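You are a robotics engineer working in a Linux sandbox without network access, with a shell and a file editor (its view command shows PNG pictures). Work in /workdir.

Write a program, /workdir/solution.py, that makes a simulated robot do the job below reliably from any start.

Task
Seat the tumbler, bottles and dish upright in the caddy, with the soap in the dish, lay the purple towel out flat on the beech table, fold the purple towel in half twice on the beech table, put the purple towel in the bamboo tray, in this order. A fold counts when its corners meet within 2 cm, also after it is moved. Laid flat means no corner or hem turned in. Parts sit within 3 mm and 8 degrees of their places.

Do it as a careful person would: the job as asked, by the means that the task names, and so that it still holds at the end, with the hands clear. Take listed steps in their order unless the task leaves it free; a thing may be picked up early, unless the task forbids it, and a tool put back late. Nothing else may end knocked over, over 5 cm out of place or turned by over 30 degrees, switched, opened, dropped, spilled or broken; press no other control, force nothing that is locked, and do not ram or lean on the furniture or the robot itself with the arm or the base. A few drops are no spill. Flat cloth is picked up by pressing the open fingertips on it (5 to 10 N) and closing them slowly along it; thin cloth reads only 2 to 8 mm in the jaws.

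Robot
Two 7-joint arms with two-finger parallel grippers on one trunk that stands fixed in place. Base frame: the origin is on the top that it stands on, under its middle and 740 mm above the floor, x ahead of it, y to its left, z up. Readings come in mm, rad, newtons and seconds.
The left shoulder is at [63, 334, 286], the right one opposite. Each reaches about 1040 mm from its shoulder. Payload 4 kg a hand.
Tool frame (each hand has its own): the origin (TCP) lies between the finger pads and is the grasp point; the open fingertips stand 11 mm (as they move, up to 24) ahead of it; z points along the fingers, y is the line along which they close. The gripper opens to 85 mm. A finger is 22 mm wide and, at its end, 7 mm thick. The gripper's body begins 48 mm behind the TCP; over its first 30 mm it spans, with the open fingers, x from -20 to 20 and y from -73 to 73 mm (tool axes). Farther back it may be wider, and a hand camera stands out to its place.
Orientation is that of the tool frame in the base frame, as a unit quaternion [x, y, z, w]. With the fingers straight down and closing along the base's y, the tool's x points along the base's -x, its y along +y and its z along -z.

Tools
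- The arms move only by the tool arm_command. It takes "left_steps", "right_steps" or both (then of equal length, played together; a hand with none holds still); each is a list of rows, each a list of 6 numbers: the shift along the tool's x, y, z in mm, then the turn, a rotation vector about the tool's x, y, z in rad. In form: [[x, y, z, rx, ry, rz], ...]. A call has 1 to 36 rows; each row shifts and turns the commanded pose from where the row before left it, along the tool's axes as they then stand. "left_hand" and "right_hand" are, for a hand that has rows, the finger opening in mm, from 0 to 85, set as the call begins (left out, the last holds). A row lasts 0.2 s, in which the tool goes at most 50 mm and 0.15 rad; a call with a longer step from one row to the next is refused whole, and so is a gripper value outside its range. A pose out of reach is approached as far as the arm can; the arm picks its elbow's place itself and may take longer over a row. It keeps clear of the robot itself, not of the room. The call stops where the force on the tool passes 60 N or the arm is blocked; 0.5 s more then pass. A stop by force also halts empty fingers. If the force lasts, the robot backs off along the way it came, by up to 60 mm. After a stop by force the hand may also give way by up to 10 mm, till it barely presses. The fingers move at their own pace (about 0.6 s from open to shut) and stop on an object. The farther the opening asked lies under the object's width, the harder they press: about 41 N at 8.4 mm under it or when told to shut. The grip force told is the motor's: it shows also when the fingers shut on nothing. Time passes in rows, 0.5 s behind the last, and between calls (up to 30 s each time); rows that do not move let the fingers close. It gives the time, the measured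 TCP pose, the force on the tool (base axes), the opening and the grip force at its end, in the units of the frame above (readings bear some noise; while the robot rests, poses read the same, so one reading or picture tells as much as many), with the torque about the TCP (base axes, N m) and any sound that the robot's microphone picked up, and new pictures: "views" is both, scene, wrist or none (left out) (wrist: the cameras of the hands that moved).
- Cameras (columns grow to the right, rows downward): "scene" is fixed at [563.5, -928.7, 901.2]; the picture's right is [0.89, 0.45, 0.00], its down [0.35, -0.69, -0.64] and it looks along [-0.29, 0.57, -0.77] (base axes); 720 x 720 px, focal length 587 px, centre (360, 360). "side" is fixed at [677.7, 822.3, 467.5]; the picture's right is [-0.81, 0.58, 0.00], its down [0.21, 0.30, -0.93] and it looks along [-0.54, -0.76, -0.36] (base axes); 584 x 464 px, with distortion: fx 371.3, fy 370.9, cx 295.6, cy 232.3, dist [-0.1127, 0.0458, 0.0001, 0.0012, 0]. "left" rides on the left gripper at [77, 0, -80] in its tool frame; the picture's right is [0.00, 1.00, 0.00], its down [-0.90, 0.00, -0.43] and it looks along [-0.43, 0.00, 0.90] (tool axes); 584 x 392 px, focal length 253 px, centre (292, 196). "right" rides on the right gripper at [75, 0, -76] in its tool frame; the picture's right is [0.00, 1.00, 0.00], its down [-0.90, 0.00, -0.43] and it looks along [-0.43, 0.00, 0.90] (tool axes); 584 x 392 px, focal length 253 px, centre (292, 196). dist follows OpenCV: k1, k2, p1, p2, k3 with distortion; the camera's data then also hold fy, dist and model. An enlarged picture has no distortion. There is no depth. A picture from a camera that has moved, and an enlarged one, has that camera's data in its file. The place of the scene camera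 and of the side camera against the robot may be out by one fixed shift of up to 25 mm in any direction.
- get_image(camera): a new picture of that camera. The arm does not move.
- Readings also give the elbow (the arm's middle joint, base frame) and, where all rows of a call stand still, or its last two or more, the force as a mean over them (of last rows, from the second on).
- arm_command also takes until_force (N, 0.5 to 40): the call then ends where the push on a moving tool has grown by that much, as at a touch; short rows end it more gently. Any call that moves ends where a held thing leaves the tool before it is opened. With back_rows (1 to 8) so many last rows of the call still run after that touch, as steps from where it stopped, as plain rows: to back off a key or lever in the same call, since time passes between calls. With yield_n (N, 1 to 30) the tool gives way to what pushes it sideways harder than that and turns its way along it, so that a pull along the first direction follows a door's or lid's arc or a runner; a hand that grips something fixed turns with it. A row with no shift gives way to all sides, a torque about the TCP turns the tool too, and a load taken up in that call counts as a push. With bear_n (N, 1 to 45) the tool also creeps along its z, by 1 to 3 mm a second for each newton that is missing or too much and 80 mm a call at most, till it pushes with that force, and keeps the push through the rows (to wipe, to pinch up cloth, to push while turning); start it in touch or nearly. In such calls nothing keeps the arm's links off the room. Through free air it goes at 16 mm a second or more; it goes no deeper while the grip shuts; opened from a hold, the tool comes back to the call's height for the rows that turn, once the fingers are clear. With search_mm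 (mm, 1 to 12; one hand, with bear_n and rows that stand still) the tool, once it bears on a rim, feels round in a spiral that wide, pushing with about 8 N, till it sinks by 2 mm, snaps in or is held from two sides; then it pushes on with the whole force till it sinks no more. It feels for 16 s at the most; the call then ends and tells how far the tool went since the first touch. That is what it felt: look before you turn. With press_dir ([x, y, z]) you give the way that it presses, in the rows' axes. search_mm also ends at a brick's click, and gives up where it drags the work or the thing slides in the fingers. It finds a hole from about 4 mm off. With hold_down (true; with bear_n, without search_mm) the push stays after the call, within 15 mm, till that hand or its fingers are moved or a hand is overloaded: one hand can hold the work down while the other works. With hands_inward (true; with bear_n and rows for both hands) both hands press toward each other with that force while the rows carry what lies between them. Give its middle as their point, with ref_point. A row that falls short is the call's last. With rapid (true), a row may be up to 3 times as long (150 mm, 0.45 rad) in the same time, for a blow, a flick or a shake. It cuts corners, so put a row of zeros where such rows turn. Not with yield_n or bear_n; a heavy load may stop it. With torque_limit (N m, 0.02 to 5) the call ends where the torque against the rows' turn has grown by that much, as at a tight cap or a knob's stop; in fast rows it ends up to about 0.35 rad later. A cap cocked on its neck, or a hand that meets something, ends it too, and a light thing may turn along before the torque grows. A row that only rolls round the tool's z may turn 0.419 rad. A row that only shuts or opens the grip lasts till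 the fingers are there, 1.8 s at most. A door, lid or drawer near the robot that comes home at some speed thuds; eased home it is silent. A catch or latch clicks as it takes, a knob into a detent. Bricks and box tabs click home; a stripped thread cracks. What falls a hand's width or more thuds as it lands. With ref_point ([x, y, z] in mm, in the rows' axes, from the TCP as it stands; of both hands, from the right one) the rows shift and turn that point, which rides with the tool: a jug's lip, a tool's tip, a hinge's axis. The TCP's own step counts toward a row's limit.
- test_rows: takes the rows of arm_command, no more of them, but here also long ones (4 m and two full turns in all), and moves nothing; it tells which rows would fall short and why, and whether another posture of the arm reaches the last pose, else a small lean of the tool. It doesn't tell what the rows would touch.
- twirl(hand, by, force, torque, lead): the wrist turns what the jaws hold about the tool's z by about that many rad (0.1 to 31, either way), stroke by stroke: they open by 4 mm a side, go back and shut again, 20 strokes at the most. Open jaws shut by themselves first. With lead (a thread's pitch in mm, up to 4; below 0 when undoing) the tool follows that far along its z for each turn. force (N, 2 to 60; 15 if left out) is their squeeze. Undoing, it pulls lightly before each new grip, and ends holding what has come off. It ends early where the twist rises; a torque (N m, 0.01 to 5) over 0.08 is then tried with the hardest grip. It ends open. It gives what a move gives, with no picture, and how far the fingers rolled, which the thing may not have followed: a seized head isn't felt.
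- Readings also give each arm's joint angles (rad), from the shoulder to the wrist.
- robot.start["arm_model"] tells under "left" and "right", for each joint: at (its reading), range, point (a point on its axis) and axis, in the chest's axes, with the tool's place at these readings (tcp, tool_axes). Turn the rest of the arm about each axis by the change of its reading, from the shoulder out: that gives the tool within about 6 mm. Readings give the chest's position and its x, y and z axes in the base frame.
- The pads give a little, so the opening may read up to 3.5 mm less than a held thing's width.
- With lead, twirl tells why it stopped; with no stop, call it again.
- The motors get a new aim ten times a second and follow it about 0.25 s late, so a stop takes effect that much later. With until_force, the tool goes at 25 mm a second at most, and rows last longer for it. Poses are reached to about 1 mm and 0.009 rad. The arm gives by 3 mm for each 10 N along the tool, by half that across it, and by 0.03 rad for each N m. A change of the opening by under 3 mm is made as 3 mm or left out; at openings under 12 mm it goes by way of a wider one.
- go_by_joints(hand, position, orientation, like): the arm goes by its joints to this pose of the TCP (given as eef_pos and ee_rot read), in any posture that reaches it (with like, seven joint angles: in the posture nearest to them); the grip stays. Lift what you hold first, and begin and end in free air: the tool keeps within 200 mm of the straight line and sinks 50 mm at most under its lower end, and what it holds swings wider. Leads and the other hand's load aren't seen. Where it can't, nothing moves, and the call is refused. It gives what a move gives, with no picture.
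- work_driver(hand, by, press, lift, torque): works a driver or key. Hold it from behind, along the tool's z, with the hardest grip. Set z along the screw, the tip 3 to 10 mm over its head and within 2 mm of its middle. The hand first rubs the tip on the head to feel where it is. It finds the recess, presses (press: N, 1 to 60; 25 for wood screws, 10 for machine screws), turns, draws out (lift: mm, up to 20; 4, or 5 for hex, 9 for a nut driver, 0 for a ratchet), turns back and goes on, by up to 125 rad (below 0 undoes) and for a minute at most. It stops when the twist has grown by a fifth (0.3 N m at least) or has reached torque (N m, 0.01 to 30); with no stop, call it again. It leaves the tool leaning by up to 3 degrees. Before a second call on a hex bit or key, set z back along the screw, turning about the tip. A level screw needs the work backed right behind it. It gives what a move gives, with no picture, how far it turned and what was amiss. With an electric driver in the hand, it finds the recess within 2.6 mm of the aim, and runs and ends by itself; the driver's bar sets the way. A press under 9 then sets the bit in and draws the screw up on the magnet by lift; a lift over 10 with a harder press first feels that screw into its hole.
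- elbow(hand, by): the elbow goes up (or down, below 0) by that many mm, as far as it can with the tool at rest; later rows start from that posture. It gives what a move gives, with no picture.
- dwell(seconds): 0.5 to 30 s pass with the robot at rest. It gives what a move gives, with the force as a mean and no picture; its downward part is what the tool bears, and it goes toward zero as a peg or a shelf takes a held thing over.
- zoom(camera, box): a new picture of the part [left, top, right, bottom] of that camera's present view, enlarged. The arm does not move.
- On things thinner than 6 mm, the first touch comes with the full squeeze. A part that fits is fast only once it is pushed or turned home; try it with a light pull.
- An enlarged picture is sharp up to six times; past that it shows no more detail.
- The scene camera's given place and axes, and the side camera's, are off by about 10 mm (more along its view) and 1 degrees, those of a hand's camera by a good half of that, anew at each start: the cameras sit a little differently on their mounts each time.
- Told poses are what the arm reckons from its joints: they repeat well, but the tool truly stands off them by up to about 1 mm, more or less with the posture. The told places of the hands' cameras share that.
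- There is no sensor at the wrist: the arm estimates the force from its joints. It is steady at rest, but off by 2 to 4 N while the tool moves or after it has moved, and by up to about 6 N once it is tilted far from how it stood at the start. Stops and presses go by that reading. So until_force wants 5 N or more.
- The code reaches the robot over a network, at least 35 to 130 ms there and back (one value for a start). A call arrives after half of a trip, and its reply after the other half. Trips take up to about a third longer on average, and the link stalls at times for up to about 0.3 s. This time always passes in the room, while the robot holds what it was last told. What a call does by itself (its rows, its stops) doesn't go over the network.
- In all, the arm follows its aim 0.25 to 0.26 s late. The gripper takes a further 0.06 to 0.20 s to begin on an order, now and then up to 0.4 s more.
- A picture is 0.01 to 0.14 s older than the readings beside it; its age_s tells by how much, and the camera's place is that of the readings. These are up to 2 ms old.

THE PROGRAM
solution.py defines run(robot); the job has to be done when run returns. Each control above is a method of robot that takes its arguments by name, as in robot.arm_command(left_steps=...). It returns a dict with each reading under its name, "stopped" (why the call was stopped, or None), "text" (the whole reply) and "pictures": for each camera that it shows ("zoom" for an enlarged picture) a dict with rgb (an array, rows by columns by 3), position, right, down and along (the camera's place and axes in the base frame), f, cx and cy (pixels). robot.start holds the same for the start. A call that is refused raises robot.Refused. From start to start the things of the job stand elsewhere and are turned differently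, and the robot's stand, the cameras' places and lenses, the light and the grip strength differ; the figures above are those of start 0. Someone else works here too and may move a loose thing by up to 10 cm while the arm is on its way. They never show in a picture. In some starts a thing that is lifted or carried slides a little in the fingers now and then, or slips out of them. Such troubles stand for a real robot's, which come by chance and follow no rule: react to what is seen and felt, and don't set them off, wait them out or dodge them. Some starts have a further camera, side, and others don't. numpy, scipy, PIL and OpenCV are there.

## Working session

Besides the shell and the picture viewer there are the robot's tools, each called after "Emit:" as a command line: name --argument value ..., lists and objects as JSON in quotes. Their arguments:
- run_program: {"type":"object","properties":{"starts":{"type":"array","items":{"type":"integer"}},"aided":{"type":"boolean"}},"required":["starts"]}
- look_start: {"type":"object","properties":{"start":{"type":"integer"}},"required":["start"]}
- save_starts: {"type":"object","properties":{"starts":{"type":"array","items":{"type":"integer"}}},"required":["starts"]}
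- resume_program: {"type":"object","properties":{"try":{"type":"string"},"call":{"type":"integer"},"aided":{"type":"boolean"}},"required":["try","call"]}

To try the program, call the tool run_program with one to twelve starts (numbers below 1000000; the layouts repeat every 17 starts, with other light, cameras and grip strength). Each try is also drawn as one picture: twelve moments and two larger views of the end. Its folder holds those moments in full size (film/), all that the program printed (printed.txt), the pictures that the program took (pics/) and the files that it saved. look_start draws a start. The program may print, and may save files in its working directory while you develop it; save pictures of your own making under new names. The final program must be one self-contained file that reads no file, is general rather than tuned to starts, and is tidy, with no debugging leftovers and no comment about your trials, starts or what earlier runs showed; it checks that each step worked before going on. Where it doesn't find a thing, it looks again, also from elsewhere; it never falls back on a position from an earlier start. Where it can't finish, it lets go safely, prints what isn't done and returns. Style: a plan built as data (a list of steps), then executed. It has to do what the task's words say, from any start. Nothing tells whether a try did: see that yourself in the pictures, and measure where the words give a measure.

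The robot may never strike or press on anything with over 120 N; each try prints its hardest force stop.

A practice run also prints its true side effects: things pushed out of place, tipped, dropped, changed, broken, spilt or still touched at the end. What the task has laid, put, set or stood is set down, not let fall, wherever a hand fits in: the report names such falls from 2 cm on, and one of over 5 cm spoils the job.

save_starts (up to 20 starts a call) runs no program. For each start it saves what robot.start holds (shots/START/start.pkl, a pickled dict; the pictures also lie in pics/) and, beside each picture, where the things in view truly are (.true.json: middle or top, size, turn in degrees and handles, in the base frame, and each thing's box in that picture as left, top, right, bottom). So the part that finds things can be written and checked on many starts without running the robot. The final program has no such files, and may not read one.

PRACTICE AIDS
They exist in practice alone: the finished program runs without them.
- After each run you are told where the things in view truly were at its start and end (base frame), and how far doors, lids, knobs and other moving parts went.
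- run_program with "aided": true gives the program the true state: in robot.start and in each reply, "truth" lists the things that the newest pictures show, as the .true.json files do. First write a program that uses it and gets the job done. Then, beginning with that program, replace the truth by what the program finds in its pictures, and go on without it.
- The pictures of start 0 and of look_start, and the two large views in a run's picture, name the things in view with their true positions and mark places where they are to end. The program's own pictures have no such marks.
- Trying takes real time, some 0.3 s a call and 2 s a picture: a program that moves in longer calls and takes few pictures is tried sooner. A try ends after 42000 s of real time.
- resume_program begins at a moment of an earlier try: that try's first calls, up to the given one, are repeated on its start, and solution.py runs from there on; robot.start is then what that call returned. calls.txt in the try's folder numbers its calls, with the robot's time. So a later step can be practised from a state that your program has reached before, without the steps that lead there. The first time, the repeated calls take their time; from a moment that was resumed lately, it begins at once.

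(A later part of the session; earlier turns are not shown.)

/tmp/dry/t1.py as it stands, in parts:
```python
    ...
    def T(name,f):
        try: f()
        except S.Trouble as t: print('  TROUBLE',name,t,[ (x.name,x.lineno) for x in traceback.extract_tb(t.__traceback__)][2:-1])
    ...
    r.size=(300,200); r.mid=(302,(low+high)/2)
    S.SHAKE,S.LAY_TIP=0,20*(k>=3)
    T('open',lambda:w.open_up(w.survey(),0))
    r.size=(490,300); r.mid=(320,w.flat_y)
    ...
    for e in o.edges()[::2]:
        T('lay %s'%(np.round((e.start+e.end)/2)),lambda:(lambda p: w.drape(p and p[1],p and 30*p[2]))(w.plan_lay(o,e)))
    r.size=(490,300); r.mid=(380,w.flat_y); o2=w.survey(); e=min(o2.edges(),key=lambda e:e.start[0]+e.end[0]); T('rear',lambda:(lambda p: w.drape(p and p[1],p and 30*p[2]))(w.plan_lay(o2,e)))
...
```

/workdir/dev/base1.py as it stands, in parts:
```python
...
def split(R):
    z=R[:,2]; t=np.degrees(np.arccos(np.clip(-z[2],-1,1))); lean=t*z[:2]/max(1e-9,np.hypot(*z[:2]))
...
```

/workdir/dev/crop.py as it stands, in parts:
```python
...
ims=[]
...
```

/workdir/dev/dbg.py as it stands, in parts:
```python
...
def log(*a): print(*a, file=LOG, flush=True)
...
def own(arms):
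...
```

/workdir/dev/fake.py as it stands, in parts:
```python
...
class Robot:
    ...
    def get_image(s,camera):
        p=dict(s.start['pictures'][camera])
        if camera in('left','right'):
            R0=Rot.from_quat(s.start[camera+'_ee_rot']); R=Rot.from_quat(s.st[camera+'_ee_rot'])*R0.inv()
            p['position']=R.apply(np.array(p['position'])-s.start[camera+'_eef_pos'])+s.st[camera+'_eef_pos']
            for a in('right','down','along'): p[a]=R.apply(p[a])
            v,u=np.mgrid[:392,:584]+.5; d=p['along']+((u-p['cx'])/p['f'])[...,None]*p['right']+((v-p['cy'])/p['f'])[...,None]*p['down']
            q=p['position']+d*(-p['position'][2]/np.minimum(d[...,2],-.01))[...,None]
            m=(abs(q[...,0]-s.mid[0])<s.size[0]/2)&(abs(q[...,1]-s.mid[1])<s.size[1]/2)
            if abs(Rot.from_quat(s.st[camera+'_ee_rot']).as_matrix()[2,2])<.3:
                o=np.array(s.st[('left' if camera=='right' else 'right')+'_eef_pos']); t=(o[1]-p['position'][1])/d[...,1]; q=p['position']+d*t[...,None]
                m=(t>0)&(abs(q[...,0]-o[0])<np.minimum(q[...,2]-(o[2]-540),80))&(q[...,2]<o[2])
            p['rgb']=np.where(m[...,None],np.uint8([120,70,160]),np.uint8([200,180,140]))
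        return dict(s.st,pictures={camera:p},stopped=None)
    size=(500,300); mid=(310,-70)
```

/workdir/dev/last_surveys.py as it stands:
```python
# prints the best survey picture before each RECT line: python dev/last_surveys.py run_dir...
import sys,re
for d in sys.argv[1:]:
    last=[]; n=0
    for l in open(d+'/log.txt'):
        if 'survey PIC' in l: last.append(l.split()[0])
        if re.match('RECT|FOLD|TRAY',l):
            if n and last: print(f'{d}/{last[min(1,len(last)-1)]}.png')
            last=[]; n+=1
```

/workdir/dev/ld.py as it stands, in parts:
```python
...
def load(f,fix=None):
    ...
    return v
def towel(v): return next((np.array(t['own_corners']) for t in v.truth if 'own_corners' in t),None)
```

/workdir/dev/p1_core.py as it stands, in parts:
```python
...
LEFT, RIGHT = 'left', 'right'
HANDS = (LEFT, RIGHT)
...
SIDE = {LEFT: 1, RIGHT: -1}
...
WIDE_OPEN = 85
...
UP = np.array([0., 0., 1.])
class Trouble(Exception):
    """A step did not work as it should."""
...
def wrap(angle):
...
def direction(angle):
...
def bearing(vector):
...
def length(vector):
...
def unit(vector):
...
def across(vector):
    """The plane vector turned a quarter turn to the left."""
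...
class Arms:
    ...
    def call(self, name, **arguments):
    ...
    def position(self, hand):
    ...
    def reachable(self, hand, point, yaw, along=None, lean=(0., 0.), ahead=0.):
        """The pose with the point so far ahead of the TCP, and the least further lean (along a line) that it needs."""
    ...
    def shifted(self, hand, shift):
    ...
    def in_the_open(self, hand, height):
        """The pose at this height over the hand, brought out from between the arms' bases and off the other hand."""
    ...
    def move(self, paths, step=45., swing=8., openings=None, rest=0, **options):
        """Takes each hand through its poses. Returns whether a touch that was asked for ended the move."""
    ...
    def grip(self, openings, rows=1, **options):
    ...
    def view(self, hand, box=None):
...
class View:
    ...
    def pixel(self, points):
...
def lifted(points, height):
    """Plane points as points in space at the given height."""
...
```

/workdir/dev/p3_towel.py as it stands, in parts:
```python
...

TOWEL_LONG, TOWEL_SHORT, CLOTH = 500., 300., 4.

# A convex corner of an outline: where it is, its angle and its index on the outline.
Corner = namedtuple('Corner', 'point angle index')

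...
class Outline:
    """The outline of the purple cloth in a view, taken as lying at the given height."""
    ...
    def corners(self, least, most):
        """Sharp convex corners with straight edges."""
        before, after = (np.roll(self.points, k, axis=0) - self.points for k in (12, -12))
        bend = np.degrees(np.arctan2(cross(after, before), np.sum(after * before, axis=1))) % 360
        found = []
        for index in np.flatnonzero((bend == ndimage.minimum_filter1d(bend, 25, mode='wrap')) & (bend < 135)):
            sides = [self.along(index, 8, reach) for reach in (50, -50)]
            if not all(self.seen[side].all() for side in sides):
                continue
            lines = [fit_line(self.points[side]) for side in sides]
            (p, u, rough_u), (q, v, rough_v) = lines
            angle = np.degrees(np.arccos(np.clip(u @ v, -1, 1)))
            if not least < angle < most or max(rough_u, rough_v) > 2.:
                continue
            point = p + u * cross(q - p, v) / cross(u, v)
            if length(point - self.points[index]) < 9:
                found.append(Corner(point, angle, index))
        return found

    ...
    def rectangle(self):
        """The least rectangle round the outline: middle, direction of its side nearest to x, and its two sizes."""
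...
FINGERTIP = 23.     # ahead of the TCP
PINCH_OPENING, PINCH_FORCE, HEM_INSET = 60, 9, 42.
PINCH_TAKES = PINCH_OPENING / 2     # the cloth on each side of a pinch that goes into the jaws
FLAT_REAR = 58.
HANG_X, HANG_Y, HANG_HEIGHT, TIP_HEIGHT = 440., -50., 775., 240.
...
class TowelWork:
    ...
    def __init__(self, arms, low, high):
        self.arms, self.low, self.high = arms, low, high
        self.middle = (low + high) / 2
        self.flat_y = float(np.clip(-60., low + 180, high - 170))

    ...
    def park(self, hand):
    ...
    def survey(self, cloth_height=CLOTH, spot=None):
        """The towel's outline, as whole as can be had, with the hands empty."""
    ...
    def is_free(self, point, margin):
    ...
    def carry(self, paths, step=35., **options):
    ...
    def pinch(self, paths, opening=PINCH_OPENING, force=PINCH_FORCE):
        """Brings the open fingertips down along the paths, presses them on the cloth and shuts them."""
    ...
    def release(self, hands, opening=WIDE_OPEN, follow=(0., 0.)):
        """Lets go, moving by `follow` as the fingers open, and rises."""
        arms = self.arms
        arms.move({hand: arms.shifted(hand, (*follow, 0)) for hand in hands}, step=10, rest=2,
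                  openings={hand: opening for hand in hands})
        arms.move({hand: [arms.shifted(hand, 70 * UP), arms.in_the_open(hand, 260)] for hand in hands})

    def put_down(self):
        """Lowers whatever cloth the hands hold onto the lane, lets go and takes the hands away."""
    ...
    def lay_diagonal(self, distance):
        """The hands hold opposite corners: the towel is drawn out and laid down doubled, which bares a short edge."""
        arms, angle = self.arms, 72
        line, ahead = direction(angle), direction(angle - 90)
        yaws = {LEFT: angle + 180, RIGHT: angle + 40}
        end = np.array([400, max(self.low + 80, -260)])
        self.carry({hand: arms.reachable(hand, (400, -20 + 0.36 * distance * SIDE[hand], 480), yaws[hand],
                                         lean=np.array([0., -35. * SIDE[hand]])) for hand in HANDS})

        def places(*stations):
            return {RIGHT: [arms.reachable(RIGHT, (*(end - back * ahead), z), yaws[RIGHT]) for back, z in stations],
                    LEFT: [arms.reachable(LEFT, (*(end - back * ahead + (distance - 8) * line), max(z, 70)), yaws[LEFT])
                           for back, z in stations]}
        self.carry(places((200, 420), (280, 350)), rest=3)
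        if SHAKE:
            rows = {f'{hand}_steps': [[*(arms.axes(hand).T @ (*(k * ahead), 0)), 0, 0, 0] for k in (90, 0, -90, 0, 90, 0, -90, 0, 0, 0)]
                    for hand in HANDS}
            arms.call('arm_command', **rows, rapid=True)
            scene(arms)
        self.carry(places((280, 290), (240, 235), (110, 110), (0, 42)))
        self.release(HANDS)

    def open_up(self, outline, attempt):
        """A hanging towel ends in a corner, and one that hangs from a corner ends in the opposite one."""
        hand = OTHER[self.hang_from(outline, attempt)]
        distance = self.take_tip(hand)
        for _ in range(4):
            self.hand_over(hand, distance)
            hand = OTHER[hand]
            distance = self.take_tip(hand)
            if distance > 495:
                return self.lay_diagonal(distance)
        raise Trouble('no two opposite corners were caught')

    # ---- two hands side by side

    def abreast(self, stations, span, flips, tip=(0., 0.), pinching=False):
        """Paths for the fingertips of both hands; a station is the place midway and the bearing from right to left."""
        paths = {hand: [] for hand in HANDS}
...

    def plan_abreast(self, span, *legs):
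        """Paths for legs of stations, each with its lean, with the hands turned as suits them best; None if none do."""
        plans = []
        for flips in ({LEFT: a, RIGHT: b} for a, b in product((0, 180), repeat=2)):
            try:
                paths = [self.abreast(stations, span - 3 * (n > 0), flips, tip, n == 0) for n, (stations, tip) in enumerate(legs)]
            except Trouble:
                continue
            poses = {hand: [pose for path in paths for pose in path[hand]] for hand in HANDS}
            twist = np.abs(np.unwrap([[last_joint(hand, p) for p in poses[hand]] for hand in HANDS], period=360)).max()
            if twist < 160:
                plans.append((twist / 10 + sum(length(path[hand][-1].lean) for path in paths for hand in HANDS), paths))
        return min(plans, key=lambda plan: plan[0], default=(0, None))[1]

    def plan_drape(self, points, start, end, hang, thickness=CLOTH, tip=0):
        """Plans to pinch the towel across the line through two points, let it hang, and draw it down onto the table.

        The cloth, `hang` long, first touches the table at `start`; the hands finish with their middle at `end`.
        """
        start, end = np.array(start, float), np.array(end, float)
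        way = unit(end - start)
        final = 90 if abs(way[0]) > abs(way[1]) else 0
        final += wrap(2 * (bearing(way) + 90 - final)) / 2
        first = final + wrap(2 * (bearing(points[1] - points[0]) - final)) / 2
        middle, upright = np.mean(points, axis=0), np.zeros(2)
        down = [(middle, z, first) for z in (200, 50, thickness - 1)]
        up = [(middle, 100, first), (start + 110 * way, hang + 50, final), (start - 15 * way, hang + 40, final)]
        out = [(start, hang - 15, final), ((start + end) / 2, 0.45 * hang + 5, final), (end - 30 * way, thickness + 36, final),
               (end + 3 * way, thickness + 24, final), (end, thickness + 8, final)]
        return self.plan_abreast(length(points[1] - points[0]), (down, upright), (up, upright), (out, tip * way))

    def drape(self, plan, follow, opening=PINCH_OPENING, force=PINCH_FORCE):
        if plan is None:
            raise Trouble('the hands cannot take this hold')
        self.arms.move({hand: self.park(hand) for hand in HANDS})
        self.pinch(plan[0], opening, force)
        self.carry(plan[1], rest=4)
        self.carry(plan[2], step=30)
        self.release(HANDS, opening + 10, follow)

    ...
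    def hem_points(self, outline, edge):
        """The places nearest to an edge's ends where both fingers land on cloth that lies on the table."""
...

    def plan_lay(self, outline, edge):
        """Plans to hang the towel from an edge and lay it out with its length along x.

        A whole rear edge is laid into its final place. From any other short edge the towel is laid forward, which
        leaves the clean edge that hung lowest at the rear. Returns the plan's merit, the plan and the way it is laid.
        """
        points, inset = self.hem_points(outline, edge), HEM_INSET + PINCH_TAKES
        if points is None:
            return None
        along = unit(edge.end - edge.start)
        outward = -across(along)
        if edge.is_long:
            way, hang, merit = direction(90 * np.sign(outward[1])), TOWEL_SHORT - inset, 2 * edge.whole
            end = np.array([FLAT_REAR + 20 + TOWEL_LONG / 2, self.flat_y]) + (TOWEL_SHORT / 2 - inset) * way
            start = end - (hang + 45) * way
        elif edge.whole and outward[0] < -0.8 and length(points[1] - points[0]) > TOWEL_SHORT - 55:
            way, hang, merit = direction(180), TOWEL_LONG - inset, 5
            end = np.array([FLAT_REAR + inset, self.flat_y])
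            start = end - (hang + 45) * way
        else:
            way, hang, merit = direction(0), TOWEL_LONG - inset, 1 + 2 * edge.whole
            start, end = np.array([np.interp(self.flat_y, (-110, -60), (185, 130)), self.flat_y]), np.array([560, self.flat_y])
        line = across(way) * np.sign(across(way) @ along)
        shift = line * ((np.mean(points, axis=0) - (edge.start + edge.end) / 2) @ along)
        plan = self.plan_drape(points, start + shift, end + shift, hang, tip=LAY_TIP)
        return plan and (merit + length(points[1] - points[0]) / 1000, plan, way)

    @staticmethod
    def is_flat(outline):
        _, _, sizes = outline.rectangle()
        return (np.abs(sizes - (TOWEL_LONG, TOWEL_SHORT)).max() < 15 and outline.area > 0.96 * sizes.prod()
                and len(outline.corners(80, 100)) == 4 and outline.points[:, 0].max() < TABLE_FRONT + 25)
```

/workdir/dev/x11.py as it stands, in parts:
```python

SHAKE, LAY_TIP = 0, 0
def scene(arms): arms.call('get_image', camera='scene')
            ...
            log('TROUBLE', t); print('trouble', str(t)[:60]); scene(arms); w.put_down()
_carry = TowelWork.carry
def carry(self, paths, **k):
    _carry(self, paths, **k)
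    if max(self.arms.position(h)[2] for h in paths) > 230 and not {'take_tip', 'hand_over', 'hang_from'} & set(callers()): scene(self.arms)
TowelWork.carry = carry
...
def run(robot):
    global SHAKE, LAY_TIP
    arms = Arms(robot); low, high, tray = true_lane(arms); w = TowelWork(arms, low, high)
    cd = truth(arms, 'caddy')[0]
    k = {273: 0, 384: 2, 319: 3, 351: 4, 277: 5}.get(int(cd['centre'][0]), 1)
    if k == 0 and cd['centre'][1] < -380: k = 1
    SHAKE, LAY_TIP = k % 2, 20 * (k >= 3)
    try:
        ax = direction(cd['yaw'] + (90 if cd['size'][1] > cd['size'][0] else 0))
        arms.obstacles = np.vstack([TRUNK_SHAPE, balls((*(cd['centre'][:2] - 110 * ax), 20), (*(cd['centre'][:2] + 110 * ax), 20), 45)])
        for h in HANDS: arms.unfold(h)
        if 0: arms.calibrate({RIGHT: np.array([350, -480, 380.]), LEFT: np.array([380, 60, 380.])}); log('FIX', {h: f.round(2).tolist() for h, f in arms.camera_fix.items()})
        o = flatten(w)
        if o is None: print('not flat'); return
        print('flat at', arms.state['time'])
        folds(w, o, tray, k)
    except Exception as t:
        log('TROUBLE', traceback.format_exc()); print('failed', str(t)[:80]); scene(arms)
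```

View /tmp/a.png

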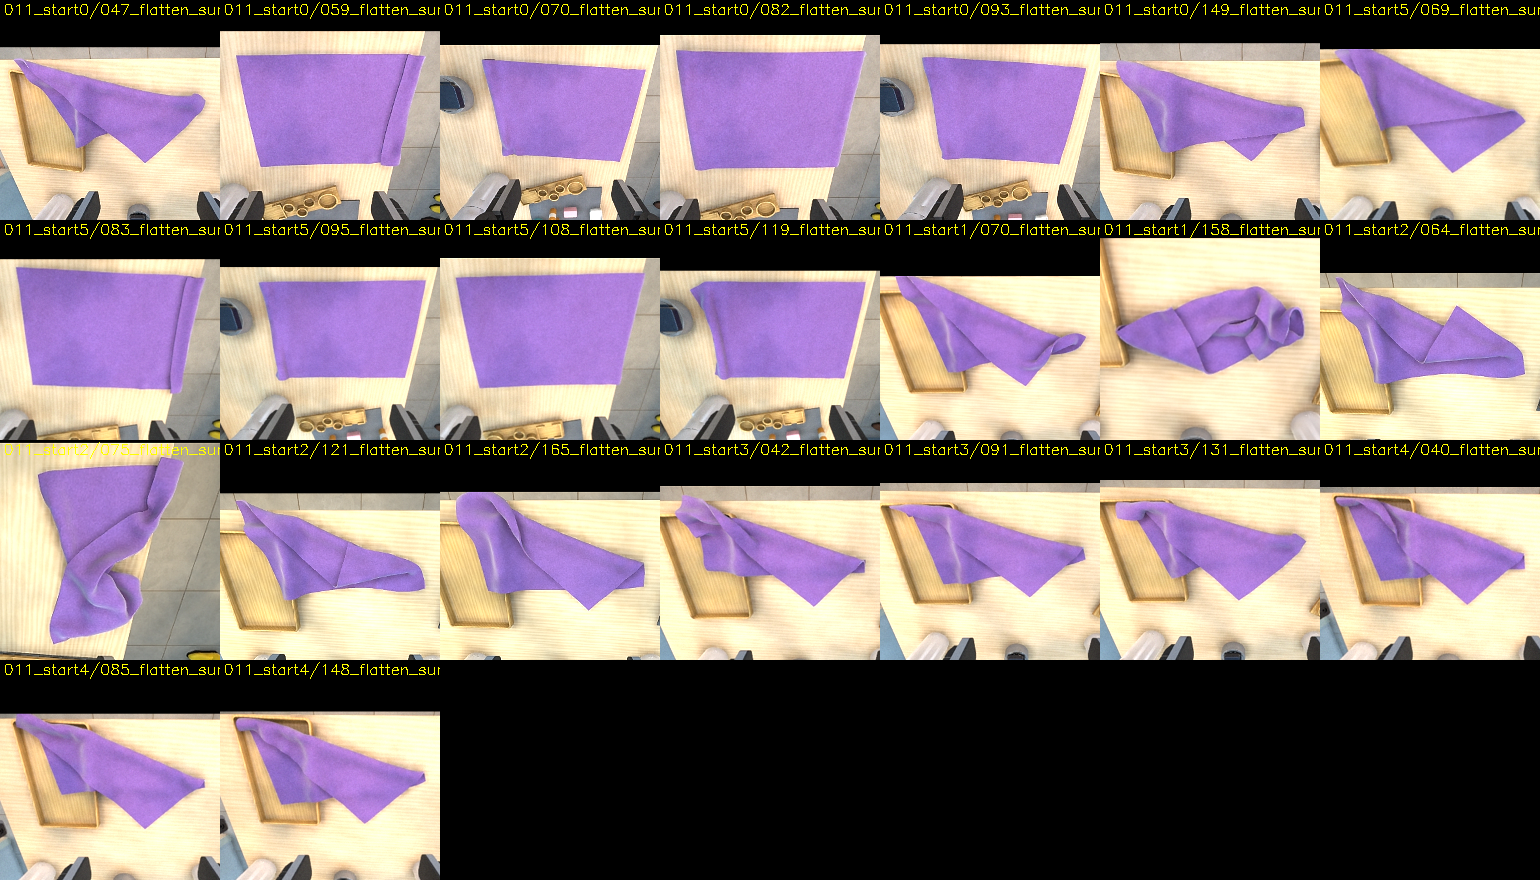

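```bash
cd /workdir && grep -h "^RECT\|drape_pinch\|_drape t" runs/011_start[05]/log.txt | sed 's/array//g; s/np.float64//g' | awk '/^RECT/{print} !/^RECT/{sub(/\(\[\[.*/,""); if ($0 ~ /w[0-9]\.[0-9]F/) print}' | cut -c1-260 | grep -v "_drape t"; python dev/crop.py /tmp/a.png 7 220 $(ls runs/011_start{0,5,1,2,3,4}/*lay_diagonal_scene.png | python -c "
import sys,re
fs=[l.strip() for l in sys.stdin]
out=[f for i,f in enumerate(fs) if i+1==len(fs) or fs[i+1].split('/')[1]!=f.split('/')[1] or int(fs[i+1].split('/')[2][:3])-int(f.split('/')[2][:3])>8]
print(' '.join(out))")
```

```text
RECT (([ 312.1, -133.9]), ([ 0.9, -0.5]), ([208.6, 226.3])) 34721 [([376.0, -226.0], 106), ([457.0, -95.0], 77)] ([[408, -120, 3], [247, -200, 3], [180, -143, 14], [431, -62, 5]], 0.25)
RECT (([397.9,  70.1]), ([ 1. , -0.2]), ([252.2, 553.2])) 81376 [([304.0, 205.0], 65), ([248.0, -35.0], 91)] ([[251, -31, 5], [572, 306, 48], [323, 203, 32], [468, -221, 3]], 0.59)
051_drape_pinch t109 L[287, -16, 28]w5.3F10 R[440, -164, 31]w3.9F10 
RECT (([372. , -77.9]), ([1., 0.]), ([433.1, 290. ])) 119476 [([155.0, 64.0], 89), ([172.0, -224.0], 92), ([591.0, -224.0], 78), ([585.0, 63.0], 93)] ([[548, 79, 9], [144, 76, 3], [161, -221, 5], [535, -213, 7]], 0.87)
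063_drape_pinch t148 L[198, 48, 28]w3.9F9 R[211, -198, 30]w7.6F9 
RECT (([326.7, -77.3]), ([ 1. , -0.1]), ([444.9, 290.5])) 122655 [([111.0, 79.0], 84), ([112.0, -213.0], 71), ([536.0, -234.0], 89), ([556.0, 55.0], 89)] ([[558, 67, 5], [136, 90, 4], [138, -204, 3], [537, -231, 7]], 0.9)
074_drape_pinch t182 L[513, 40, 28]w7.1F10 R[497, -216, 28]w11.3F9 
RECT (([372.5, -64.1]), ([1., 0.]), ([418.1, 294.6])) 118270 [([165.0, 84.0], 88), ([166.0, -214.0], 82), ([582.0, -201.0], 91), ([580.0, 82.0], 89)] ([[608, 90, -37], [175, 94, 3], [174, -204, 3], [599, -193, -42]], 0.87)
086_drape_pinch t216 L[206, 66, 29]w3.9F9 R[207, -182, 30]w7.1F10 
RECT (([317.5, -70.4]), ([ 1., -0.]), ([425. , 294.2])) 118300 [([110.0, 85.0], 84), ([110.0, -208.0], 88), ([510.0, -226.0], 93), ([536.0, 59.0], 91)] ([[537, 70, 7], [155, 90, 3], [156, -199, 3], [511, -225, 7]], 0.85)
RECT (([395.8,  42.7]), ([ 1. , -0.2]), ([234.5, 542.9])) 77790 [([312.0, 215.0], 91), ([282.0, -81.0], 93), ([401.0, -239.0], 96), ([453.0, -224.0], 109)] ([[286, -77, 3], [565, 282, 5], [326, 223, 12], [407, -241, 4]], 0.56)
RECT (([ 306.8, -132.1]), ([ 0.9, -0.5]), ([213. , 232.4])) 36247 [([372.0, -226.0], 105), ([455.0, -92.0], 79)] ([[408, -120, 3], [247, -200, 3], [180, -143, 14], [431, -62, 5]], 0.25)
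RECT (([380.7,  29.2]), ([ 0.9, -0.3]), ([263.3, 561.3])) 85298 [([363.0, 182.0], 83), ([208.0, -47.0], 93), ([390.0, -277.0], 82)] ([[212, -45, 4], [568, 251, 26], [372, 167, 36], [394, -277, 3]], 0.59)
075_drape_pinch t135 L[253, -36, 28]w8.3F9 R[392, -218, 27]w6.0F9 
RECT (([376.2, -63. ]), ([ 1., -0.]), ([457.1, 308.1])) 129328 [([154.0, 99.0], 88), ([144.0, -194.0], 89), ([586.0, 79.0], 93)] ([[543, 86, 9], [152, 104, 3], [142, -194, 3], [559, -209, 27]], 0.9)
087_drape_pinch t169 L[198, 82, 28]w7.1F9 R[190, -174, 29]w12.4F10 
RECT (([320.9, -66. ]), ([1., 0.]), ([470.6, 303.9])) 132948 [([99.0, 84.0], 84), ([552.0, -209.0], 90), ([553.0, 87.0], 91)] ([[553, 91, 3], [132, 86, 3], [83, -199, 5], [554, -207, 3]], 0.92)
099_drape_pinch t202 L[515, 70, 31]w6.8F13 R[512, -192, 29]w7.1F11 
RECT (([360.7, -67.3]), ([1., 0.]), ([446.4, 295. ])) 128220 [([138.0, 75.0], 92), ([145.0, -219.0], 91), ([586.0, -208.0], 84), ([581.0, 82.0], 88)] ([[595, 86, -47], [136, 80, 3], [144, -218, 3], [596, -204, -49]], 0.93)
112_drape_pinch t240 L[182, 57, 27]w8.0F10 R[186, -194, 29]w12.1F9 
RECT (([315.2, -61.8]), ([1., 0.]), ([486.2, 301.6])) 135280 [([69.0, 67.0], 88), ([554.0, -209.0], 90), ([555.0, 86.0], 93)] ([[555, 92, 3], [66, 72, 3], [77, -191, 3], [554, -206, 7]], 0.93)
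```

View /tmp/a.png

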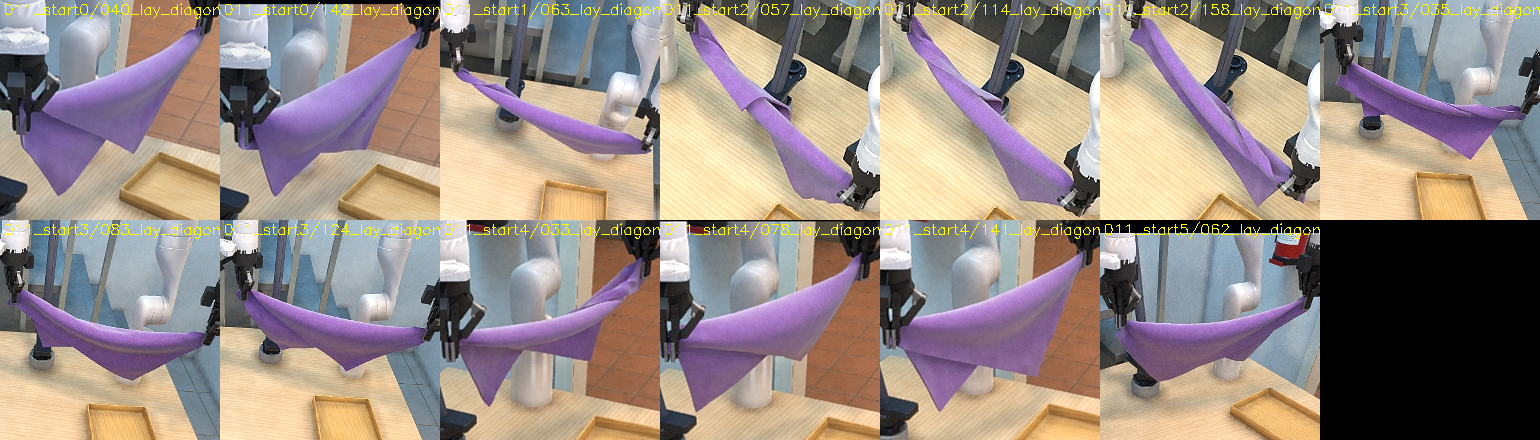

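```bash
cd /workdir
cat > dev/plan.py <<'EOF'
# top views on a common grid: python dev/plan.py out cols scale x0 x1 y0 y1 files(.png or .pkl)
exec(open('/workdir/dev/ld.py').read())
out,cols,sc=sys.argv[1],int(sys.argv[2]),float(sys.argv[3]); x0,x1,y0,y1=map(float,sys.argv[4:8]); T=[]
for f in sys.argv[8:]:
    v=load(f[:-4]+'.pkl'); X,Y=np.meshgrid(np.arange(x0,x1,1/sc),np.arange(y1,y0,-1/sc))
    im=cv2.remap(v.rgb,v.pixel(lifted(np.stack([X,Y],-1),5)).astype(np.float32),None,cv2.INTER_CUBIC)
    m=(im[...,2]>im[...,1]+15)&(im[...,0]>im[...,1]+10)
    if m.any():
        g=im.astype(np.float32).mean(2); lo,hi=np.percentile(g[m],(0.5,99.5)); im=np.where(m[...,None],(np.clip((g-lo)/(hi-lo),0,1)*200+30)[...,None]*[.9,.7,1.1],im*.7).clip(0,255).astype(np.uint8)
    c=towel(v)
    for i,p in enumerate(c if c is not None else []):
        q=(int((p[0]-x0)*sc),int((y1-p[1])*sc)); cv2.circle(im,q,2,(255,0,0),-1); cv2.putText(im,str(i),(q[0]+3,q[1]-3),0,.4,(255,255,0))
    cv2.putText(im,f.split('/')[-2][-6:]+'/'+f.split('/')[-1][:3],(2,12),0,.4,(0,255,255)); T.append(im)
while len(T)%cols: T.append(T[0]*0)
cv2.imwrite(out,np.vstack([np.hstack(T[i:i+cols]) for i in range(0,len(T),cols)])[:,:,::-1])
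EOF
python dev/plan.py /tmp/a.png 6 0.62 190 600 -310 320 runs/011_start3/{042,091,131}_flatten_survey.png runs/011_start4/{040,085,148}_flatten_survey.png runs/011_start2/{121,165}_flatten_survey.png runs/011_start0/{047,149}_flatten_survey.png runs/011_start1/070_flatten_survey.png runs/011_start5/069_flatten_survey.png
```

```text
(no output)
```

View /tmp/a.png

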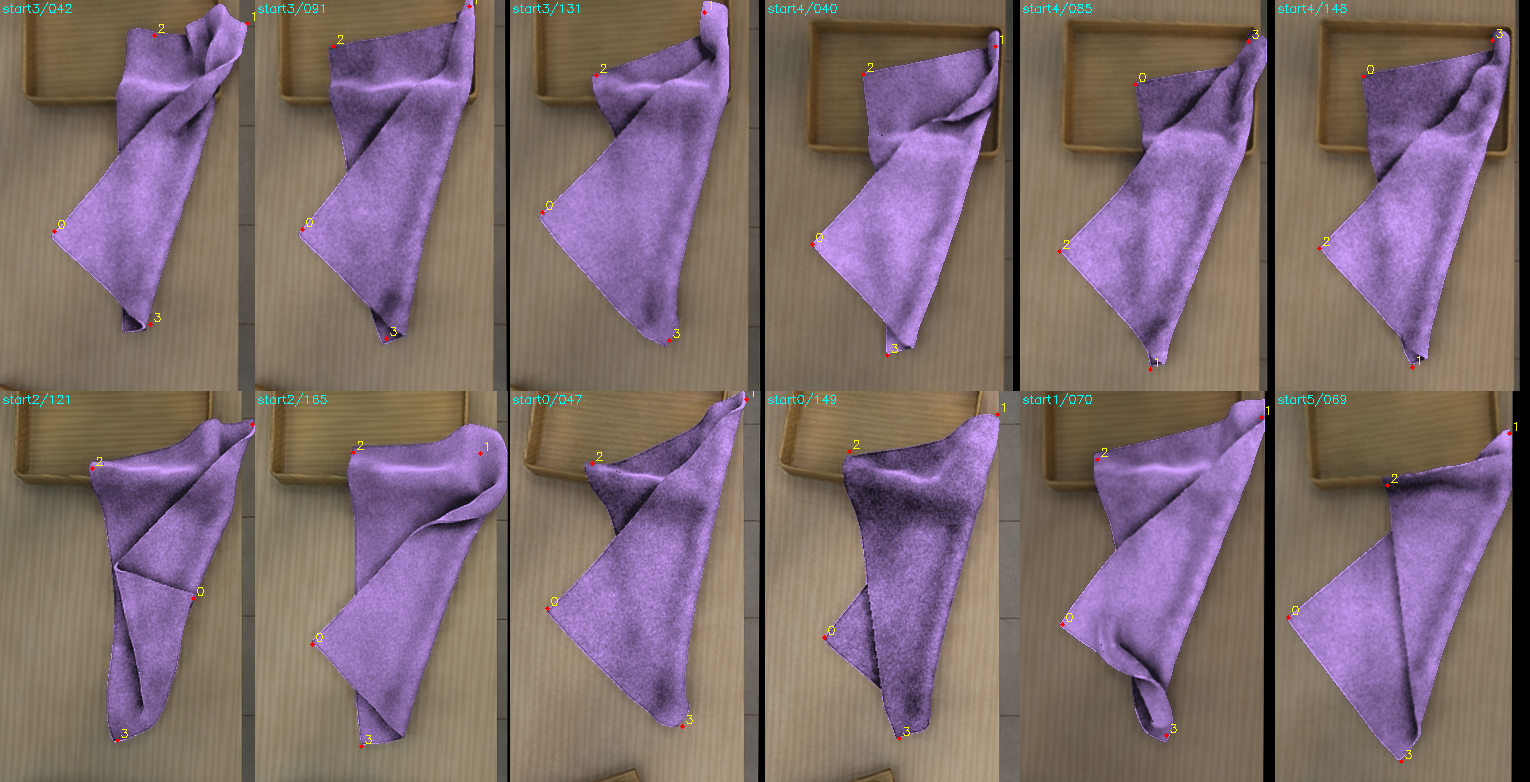

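```bash
cd /workdir
python - <<'EOF'
s=open('/workdir/dev/p3_towel.py').read()
s=s.replace("TOWEL_LONG, TOWEL_SHORT, CLOTH = 500., 300., 4.","TOWEL_LONG, TOWEL_SHORT, CLOTH = 497., 300., 4.")
s=s.replace("FLAT_REAR = 58.","FLAT_REAR = 64.")
s=s.replace("# A convex corner of an outline: where it is, its angle and its index on the outline.\nCorner = namedtuple('Corner', 'point angle index')","# A convex corner of an outline: where it is, its angle, its index on the outline and the directions of its sides.\nCorner = namedtuple('Corner', 'point angle index sides')")
s=s.replace("Corner(point, angle, index))","Corner(point, angle, index, (u, v)))")
i=s.index("        if SHAKE:"); j=s.index("        self.carry(places((280, 290)")
s=s[:i]+s[j:]
s=s.replace('''(110, 110), (0, 42)))
        self.release(HANDS)
''','''(110, 110), (0, 42)))
        self.release([LEFT])

    def lay_by_ear(self):
        """The right hand holds a corner of the doubled towel: the left takes the next one, and they lay the towel out."""
        arms, held = self.arms, self.arms.position(RIGHT)[:2]
        arms.move({LEFT: arms.reachable(LEFT, (*(held + (-90, 270)), 260), 270)}, openings={LEFT: WIDE_OPEN})
        ears = [corner for corner in Outline(arms.view(LEFT)).corners(70, 110)
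                if 140 < length(corner.point - held) < TOWEL_SHORT + 10 and self.is_free(corner.point, 40)]
        if not ears:
            raise Trouble('no corner lies next to the held one')
        ear = min(ears, key=lambda corner: corner.point[0])
        along, inward = sorted(ear.sides, key=lambda side: side @ (ear.point - held))
        point = ear.point + 16 * along + HEM_INSET * inward
        hang = TOWEL_LONG - HEM_INSET - PINCH_TAKES
        end = np.array([FLAT_REAR + 60, self.flat_y + 5])
        plan = self.plan_drape([point, point + 245 * along], end + (hang + 50, 0), end, hang + 20, holding=RIGHT)
        self.drape(plan, (-10, 0), holding=RIGHT)
''')
s=s.replace('''                return self.lay_diagonal(distance)
''','''                self.lay_diagonal(distance)
                return self.lay_by_ear()
''')
s=s.replace("def plan_abreast(self, span, *legs):","def plan_abreast(self, span, *legs, holding=None):")
s=s.replace('''            poses = {hand: [pose for path in paths''','''            if holding and abs(wrap(paths[0][holding][0].yaw - self.arms.pose(holding).yaw)) > 90:
                continue
            poses = {hand: [pose for path in paths''')
s=s.replace("thickness=CLOTH, tip=0):","thickness=CLOTH, tip=0, holding=None):").replace("(up, upright), (out, tip * way))","(up, upright), (out, tip * way),\n                                 holding=holding)")
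s=s.replace('''    def drape(self, plan, follow, opening=PINCH_OPENING, force=PINCH_FORCE):
        if plan is None:
            raise Trouble('the hands cannot take this hold')
        self.arms.move({hand: self.park(hand) for hand in HANDS})
        self.pinch(plan[0], opening, force)
''','''    def drape(self, plan, follow, opening=PINCH_OPENING, force=PINCH_FORCE, holding=None):
        if plan is None:
            raise Trouble('the hands cannot take this hold')
        if not holding:
            self.arms.move({hand: self.park(hand) for hand in HANDS})
        self.pinch({hand: path for hand, path in plan[0].items() if hand != holding}, opening, force)
''')
i=s.index("    def plan_lay"); j=s.index("    @staticmethod\n    def is_flat")
s=s[:i]+'''    def plan_lay(self, outline, edge):
        """Plans to hang the towel from an edge and lay it out with its length along x. Returns the plan and its way.

        A pinched hem tends to stay turned under. Laid forward, it ends over the table's front edge and drops open.
        """
        points, inset = self.hem_points(outline, edge), HEM_INSET + PINCH_TAKES
        if points is None:
            return None, None
        along = unit(edge.end - edge.start)
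        outward = -across(along)
        hang = (TOWEL_SHORT if edge.is_long else TOWEL_LONG) - inset
        if edge.is_long:
            way = direction(90 * np.sign(outward[1]))
            end = np.array([FLAT_REAR + TOWEL_LONG / 2, self.flat_y]) + (TOWEL_SHORT / 2 - inset) * way
            start = end - (hang + 45) * way
        elif outward[0] < 0:
            way, end = direction(180), np.array([FLAT_REAR + inset, self.flat_y])
            start = end - (hang + 35) * way
        else:
            way, start, end = direction(0), np.array([135, max(self.flat_y, -80)]), np.array([565, self.flat_y])
        line = across(way) * np.sign(across(way) @ along)
        shift = line * ((np.mean(points, axis=0) - (edge.start + edge.end) / 2) @ along)
        return self.plan_drape(points, start + shift, end + shift, hang), way

    def draw_back(self, edge):
        """Presses two fingertips on the towel behind its rear edge and slides it into its place."""
        arms, along = self.arms, unit(edge.start - edge.end)
        start, end = (edge.start + edge.end) / 2 - 35 * across(along), np.array([FLAT_REAR + 35, self.flat_y])
        plan = self.plan_abreast(210, ([(start, z, bearing(along)) for z in (150, 40, CLOTH + 2)], np.zeros(2)),
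                                 ([(end, CLOTH, 90)], np.zeros(2)), steady=True)
        if plan is None:
            raise Trouble('the hands cannot reach the rear edge')
        arms.move({hand: self.park(hand) for hand in HANDS})
        arms.move(plan[0], openings={hand: 0 for hand in HANDS})
        arms.grip({hand: 0 for hand in HANDS}, rows=2, bear_n=DRAG)
        arms.move({hand: pose._replace(position=np.r_[pose.position[:2], arms.position(hand)[2]])
                   for hand, (pose,) in plan[1].items()}, step=10, bear_n=DRAG)
        self.rise(HANDS)

'''+s[j:]
s=s.replace('''        arms.move({hand: [arms.shifted(hand, 70 * UP), arms.in_the_open(hand, 260)] for hand in hands})
''','''        self.rise(hands)

    def rise(self, hands):
        self.arms.move({hand: [self.arms.shifted(hand, 70 * UP), self.arms.in_the_open(hand, 260)] for hand in hands})
''')
s=s.replace(", steady=True)",")")
s=s.replace("self.flat_y = float(np.clip(-60., low + 180, high - 170))","self.flat_y = float(np.clip(-60., low + 180, high - 160))")
open('/workdir/dev/p3_towel.py','w').write(s)

s=open('/workdir/dev/x11.py').read()
i=s.index("SHAKE, LAY_TIP = 0"); j=s.index("_carry = ")
s='''
DRAG = 7
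def scene(arms): arms.call('get_image', camera='scene')
def flatten(w):
    arms = w.arms; opens = 0; lays = 0; way = direction(180)
    for attempt in range(10):
        try:
            o = w.survey()
            log('RECT', o.rectangle(), int(o.area), [(c.point.round().tolist(), round(c.angle)) for c in o.corners(60, 120)], own(arms))
            if w.is_flat(o): return o
            if arms.state['time'] > 270: return None
            edges = o.edges() if o.area > 90000 and lays < 4 else []
            log('EDGES', [(e.start.round().tolist(), e.end.round().tolist(), e.whole, round(length(e.end - e.start))) for e in edges])
            rear = [e for e in edges if e.whole and not e.is_long and across(unit(e.end - e.start))[0] > 0.9]
            if rear and way is not None and way[0] > 0.9:
                print('drag'); way = None; w.draw_back(rear[0]); continue
            plans = [(2 * e.whole + length(e.end - e.start) % 400 / 1000 - 1.5 * e.is_long, *w.plan_lay(o, e)) for e in edges]
            plans = [(m - wy @ (direction(0) if way is None else way), p, wy) for m, p, wy in plans if p]
            if plans:
                merit, plan, way = max(plans, key=lambda p: p[0]); lays += 1; print('lay', round(merit, 2), round(bearing(way)))
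                w.drape(plan, PINCH_TAKES * way)
            else:
                opens += 1; lays = 0; print('open'); way = direction(180)
                w.open_up(o, opens - 1)
        except Trouble as t:
            log('TROUBLE', t); print('trouble', str(t)[:60]); scene(arms); w.put_down()
'''+s[j:]
s=s.replace("global SHAKE, LAY_TIP","global DRAG").replace("SHAKE, LAY_TIP = k % 2, 20 * (k >= 3)","DRAG = [7, 10][k % 2]")
s=s.replace("'take_tip', 'hand_over', 'hang_from'}","'take_tip', 'hand_over', 'hang_from', 'lay_diagonal'}")
open('/workdir/dev/x12.py','w').write(s)
s=open('/tmp/dry/t1.py').read()
s=s.replace("w.drape(p and p[1],p and 30*p[2])","w.drape(p[0],30*p[1])").replace("S.SHAKE,S.LAY_TIP=0,20*(k>=3)","")
s=s.replace("T('rear',lambda:(lambda p: w.drape(p[0],30*p[1]))(w.plan_lay(o2,e)))","T('drag',lambda:w.draw_back(e))")
s=s.replace("    T('open',lambda:w.open_up(w.survey(),0))","""    ob=w.lay_by_ear
    def lbe():
        h=arms.position('right')[:2]; r.size=(500,300); r.turn=45; r.mid=h+(-150,210)+250*S.direction(45)-150*S.direction(135)
        ob(); r.turn=0
    w.lay_by_ear=lbe
    T('open',lambda:w.open_up(w.survey(),0)); r.turn=0""")
open('/tmp/dry/t1.py','w').write(s)
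s=open('/workdir/dev/fake.py').read()
s=s.replace("m=(abs(q[...,0]-s.mid[0])<s.size[0]/2)&(abs(q[...,1]-s.mid[1])<s.size[1]/2)","u=S.direction(s.turn); m=(abs((q[...,:2]-s.mid)@u)<s.size[0]/2)&(abs((q[...,:2]-s.mid)@S.across(u))<s.size[1]/2)").replace("size=(500,300);","size=(500,300); turn=0;")
open('/workdir/dev/fake.py','w').write(s)
EOF
cat dev/p1_core.py dev/p3_towel.py dev/dbg.py dev/x12.py > solution.py
cd /tmp/dry && (timeout 550 python t1.py 0 1 2 8 > a.txt 2>&1 & timeout 550 python t1.py 3 4 5 > b.txt 2>&1; wait); cat a.txt b.txt | grep -v "^fold\|^tray\|^tip" | cut -c1-220 | head -70
```

```text
== start 0 -287 145
  TROUBLE lay [320.  89.] the hands cannot take this hold [('<lambda>', 25)]
== start 1 -328 150
  TROUBLE lay [320.  89.] the hands cannot take this hold [('<lambda>', 25)]
== start 2 -329 151
  TROUBLE lay [320.  89.] the hands cannot take this hold [('<lambda>', 25)]
== start 8 -425 97
  TROUBLE lay [320.  86.] the hands cannot take this hold [('<lambda>', 25)]
== start 3 -284 151
  TROUBLE lay [320.  89.] the hands cannot take this hold [('<lambda>', 25)]
== start 4 -423 60
  TROUBLE lay [ 77. -99.] the hands cannot take this hold [('<lambda>', 25)]
  ELBOW right (-137, [95.0, -206.0, 224.0]) ['drape', 'pinch']
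  ELBOW right (-122, [113.0, -212.0, 489.0]) ['drape']
  TROUBLE lay [320.  49.] the hands cannot take this hold [('<lambda>', 25)]
  TROUBLE drag the hands cannot reach the rear edge []
== start 5 -339 163
  TROUBLE lay [ 320. -208.] the hands cannot take this hold [('<lambda>', 25)]
  TROUBLE lay [320.  89.] the hands cannot take this hold [('<lambda>', 25)]
```

```bash
cd /workdir && python - <<'EOF'
s=open('/workdir/dev/p3_towel.py').read()
i=s.index("    def draw_back"); j=s.index("    @staticmethod\n    def is_flat")
s=s[:i]+'''    def draw_back(self, edge):
        """Presses two fingertips on the towel near its rear edge and slides it into its place."""
        arms, along = self.arms, unit(edge.start - edge.end)
        down, back = {}, {}
        for hand in HANDS:
            start = (edge.start + edge.end) / 2 - 35 * across(along) + 100 * SIDE[hand] * along
            end = np.array([FLAT_REAR + 35, self.flat_y + 100 * SIDE[hand]])
            last = arms.reachable(hand, (*end, CLOTH + 4), 180, lean=np.array([-15., 0.]), ahead=FINGERTIP)
            down[hand] = [last._replace(position=last.position + (*(start - end), rise)) for rise in (150, 40, 2)]
            back[hand] = np.r_[end - start, 0]
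        arms.move({hand: self.park(hand) for hand in HANDS})
        arms.move(down, openings={hand: 0 for hand in HANDS})
        arms.grip({hand: 0 for hand in HANDS}, rows=2, bear_n=DRAG)
        arms.move({hand: arms.pose(hand)._replace(position=arms.position(hand) + back[hand]) for hand in HANDS},
                  step=10, bear_n=DRAG)
        self.rise(HANDS)

'''+s[j:]
open('/workdir/dev/p3_towel.py','w').write(s)
EOF
cat dev/p1_core.py dev/p3_towel.py dev/dbg.py dev/x12.py > solution.py
cd /tmp/dry && (timeout 550 python t1.py 0 8 > a.txt 2>&1 & timeout 550 python t1.py 4 5 > b.txt 2>&1; wait); cat a.txt b.txt | grep -v "^fold\|^tray\|^tip" | cut -c1-220 | head -70
```

```text
== start 0 -287 145
  TROUBLE lay [320.  89.] the hands cannot take this hold [('<lambda>', 25)]
== start 8 -425 97
  TROUBLE lay [320.  86.] the hands cannot take this hold [('<lambda>', 25)]
== start 4 -423 60
  TROUBLE lay [ 77. -99.] the hands cannot take this hold [('<lambda>', 25)]
  ELBOW right (-137, [95.0, -206.0, 224.0]) ['drape', 'pinch']
  ELBOW right (-122, [113.0, -212.0, 489.0]) ['drape']
  TROUBLE lay [320.  49.] the hands cannot take this hold [('<lambda>', 25)]
== start 5 -339 163
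  TROUBLE lay [ 320. -208.] the hands cannot take this hold [('<lambda>', 25)]
  TROUBLE lay [320.  89.] the hands cannot take this hold [('<lambda>', 25)]
```

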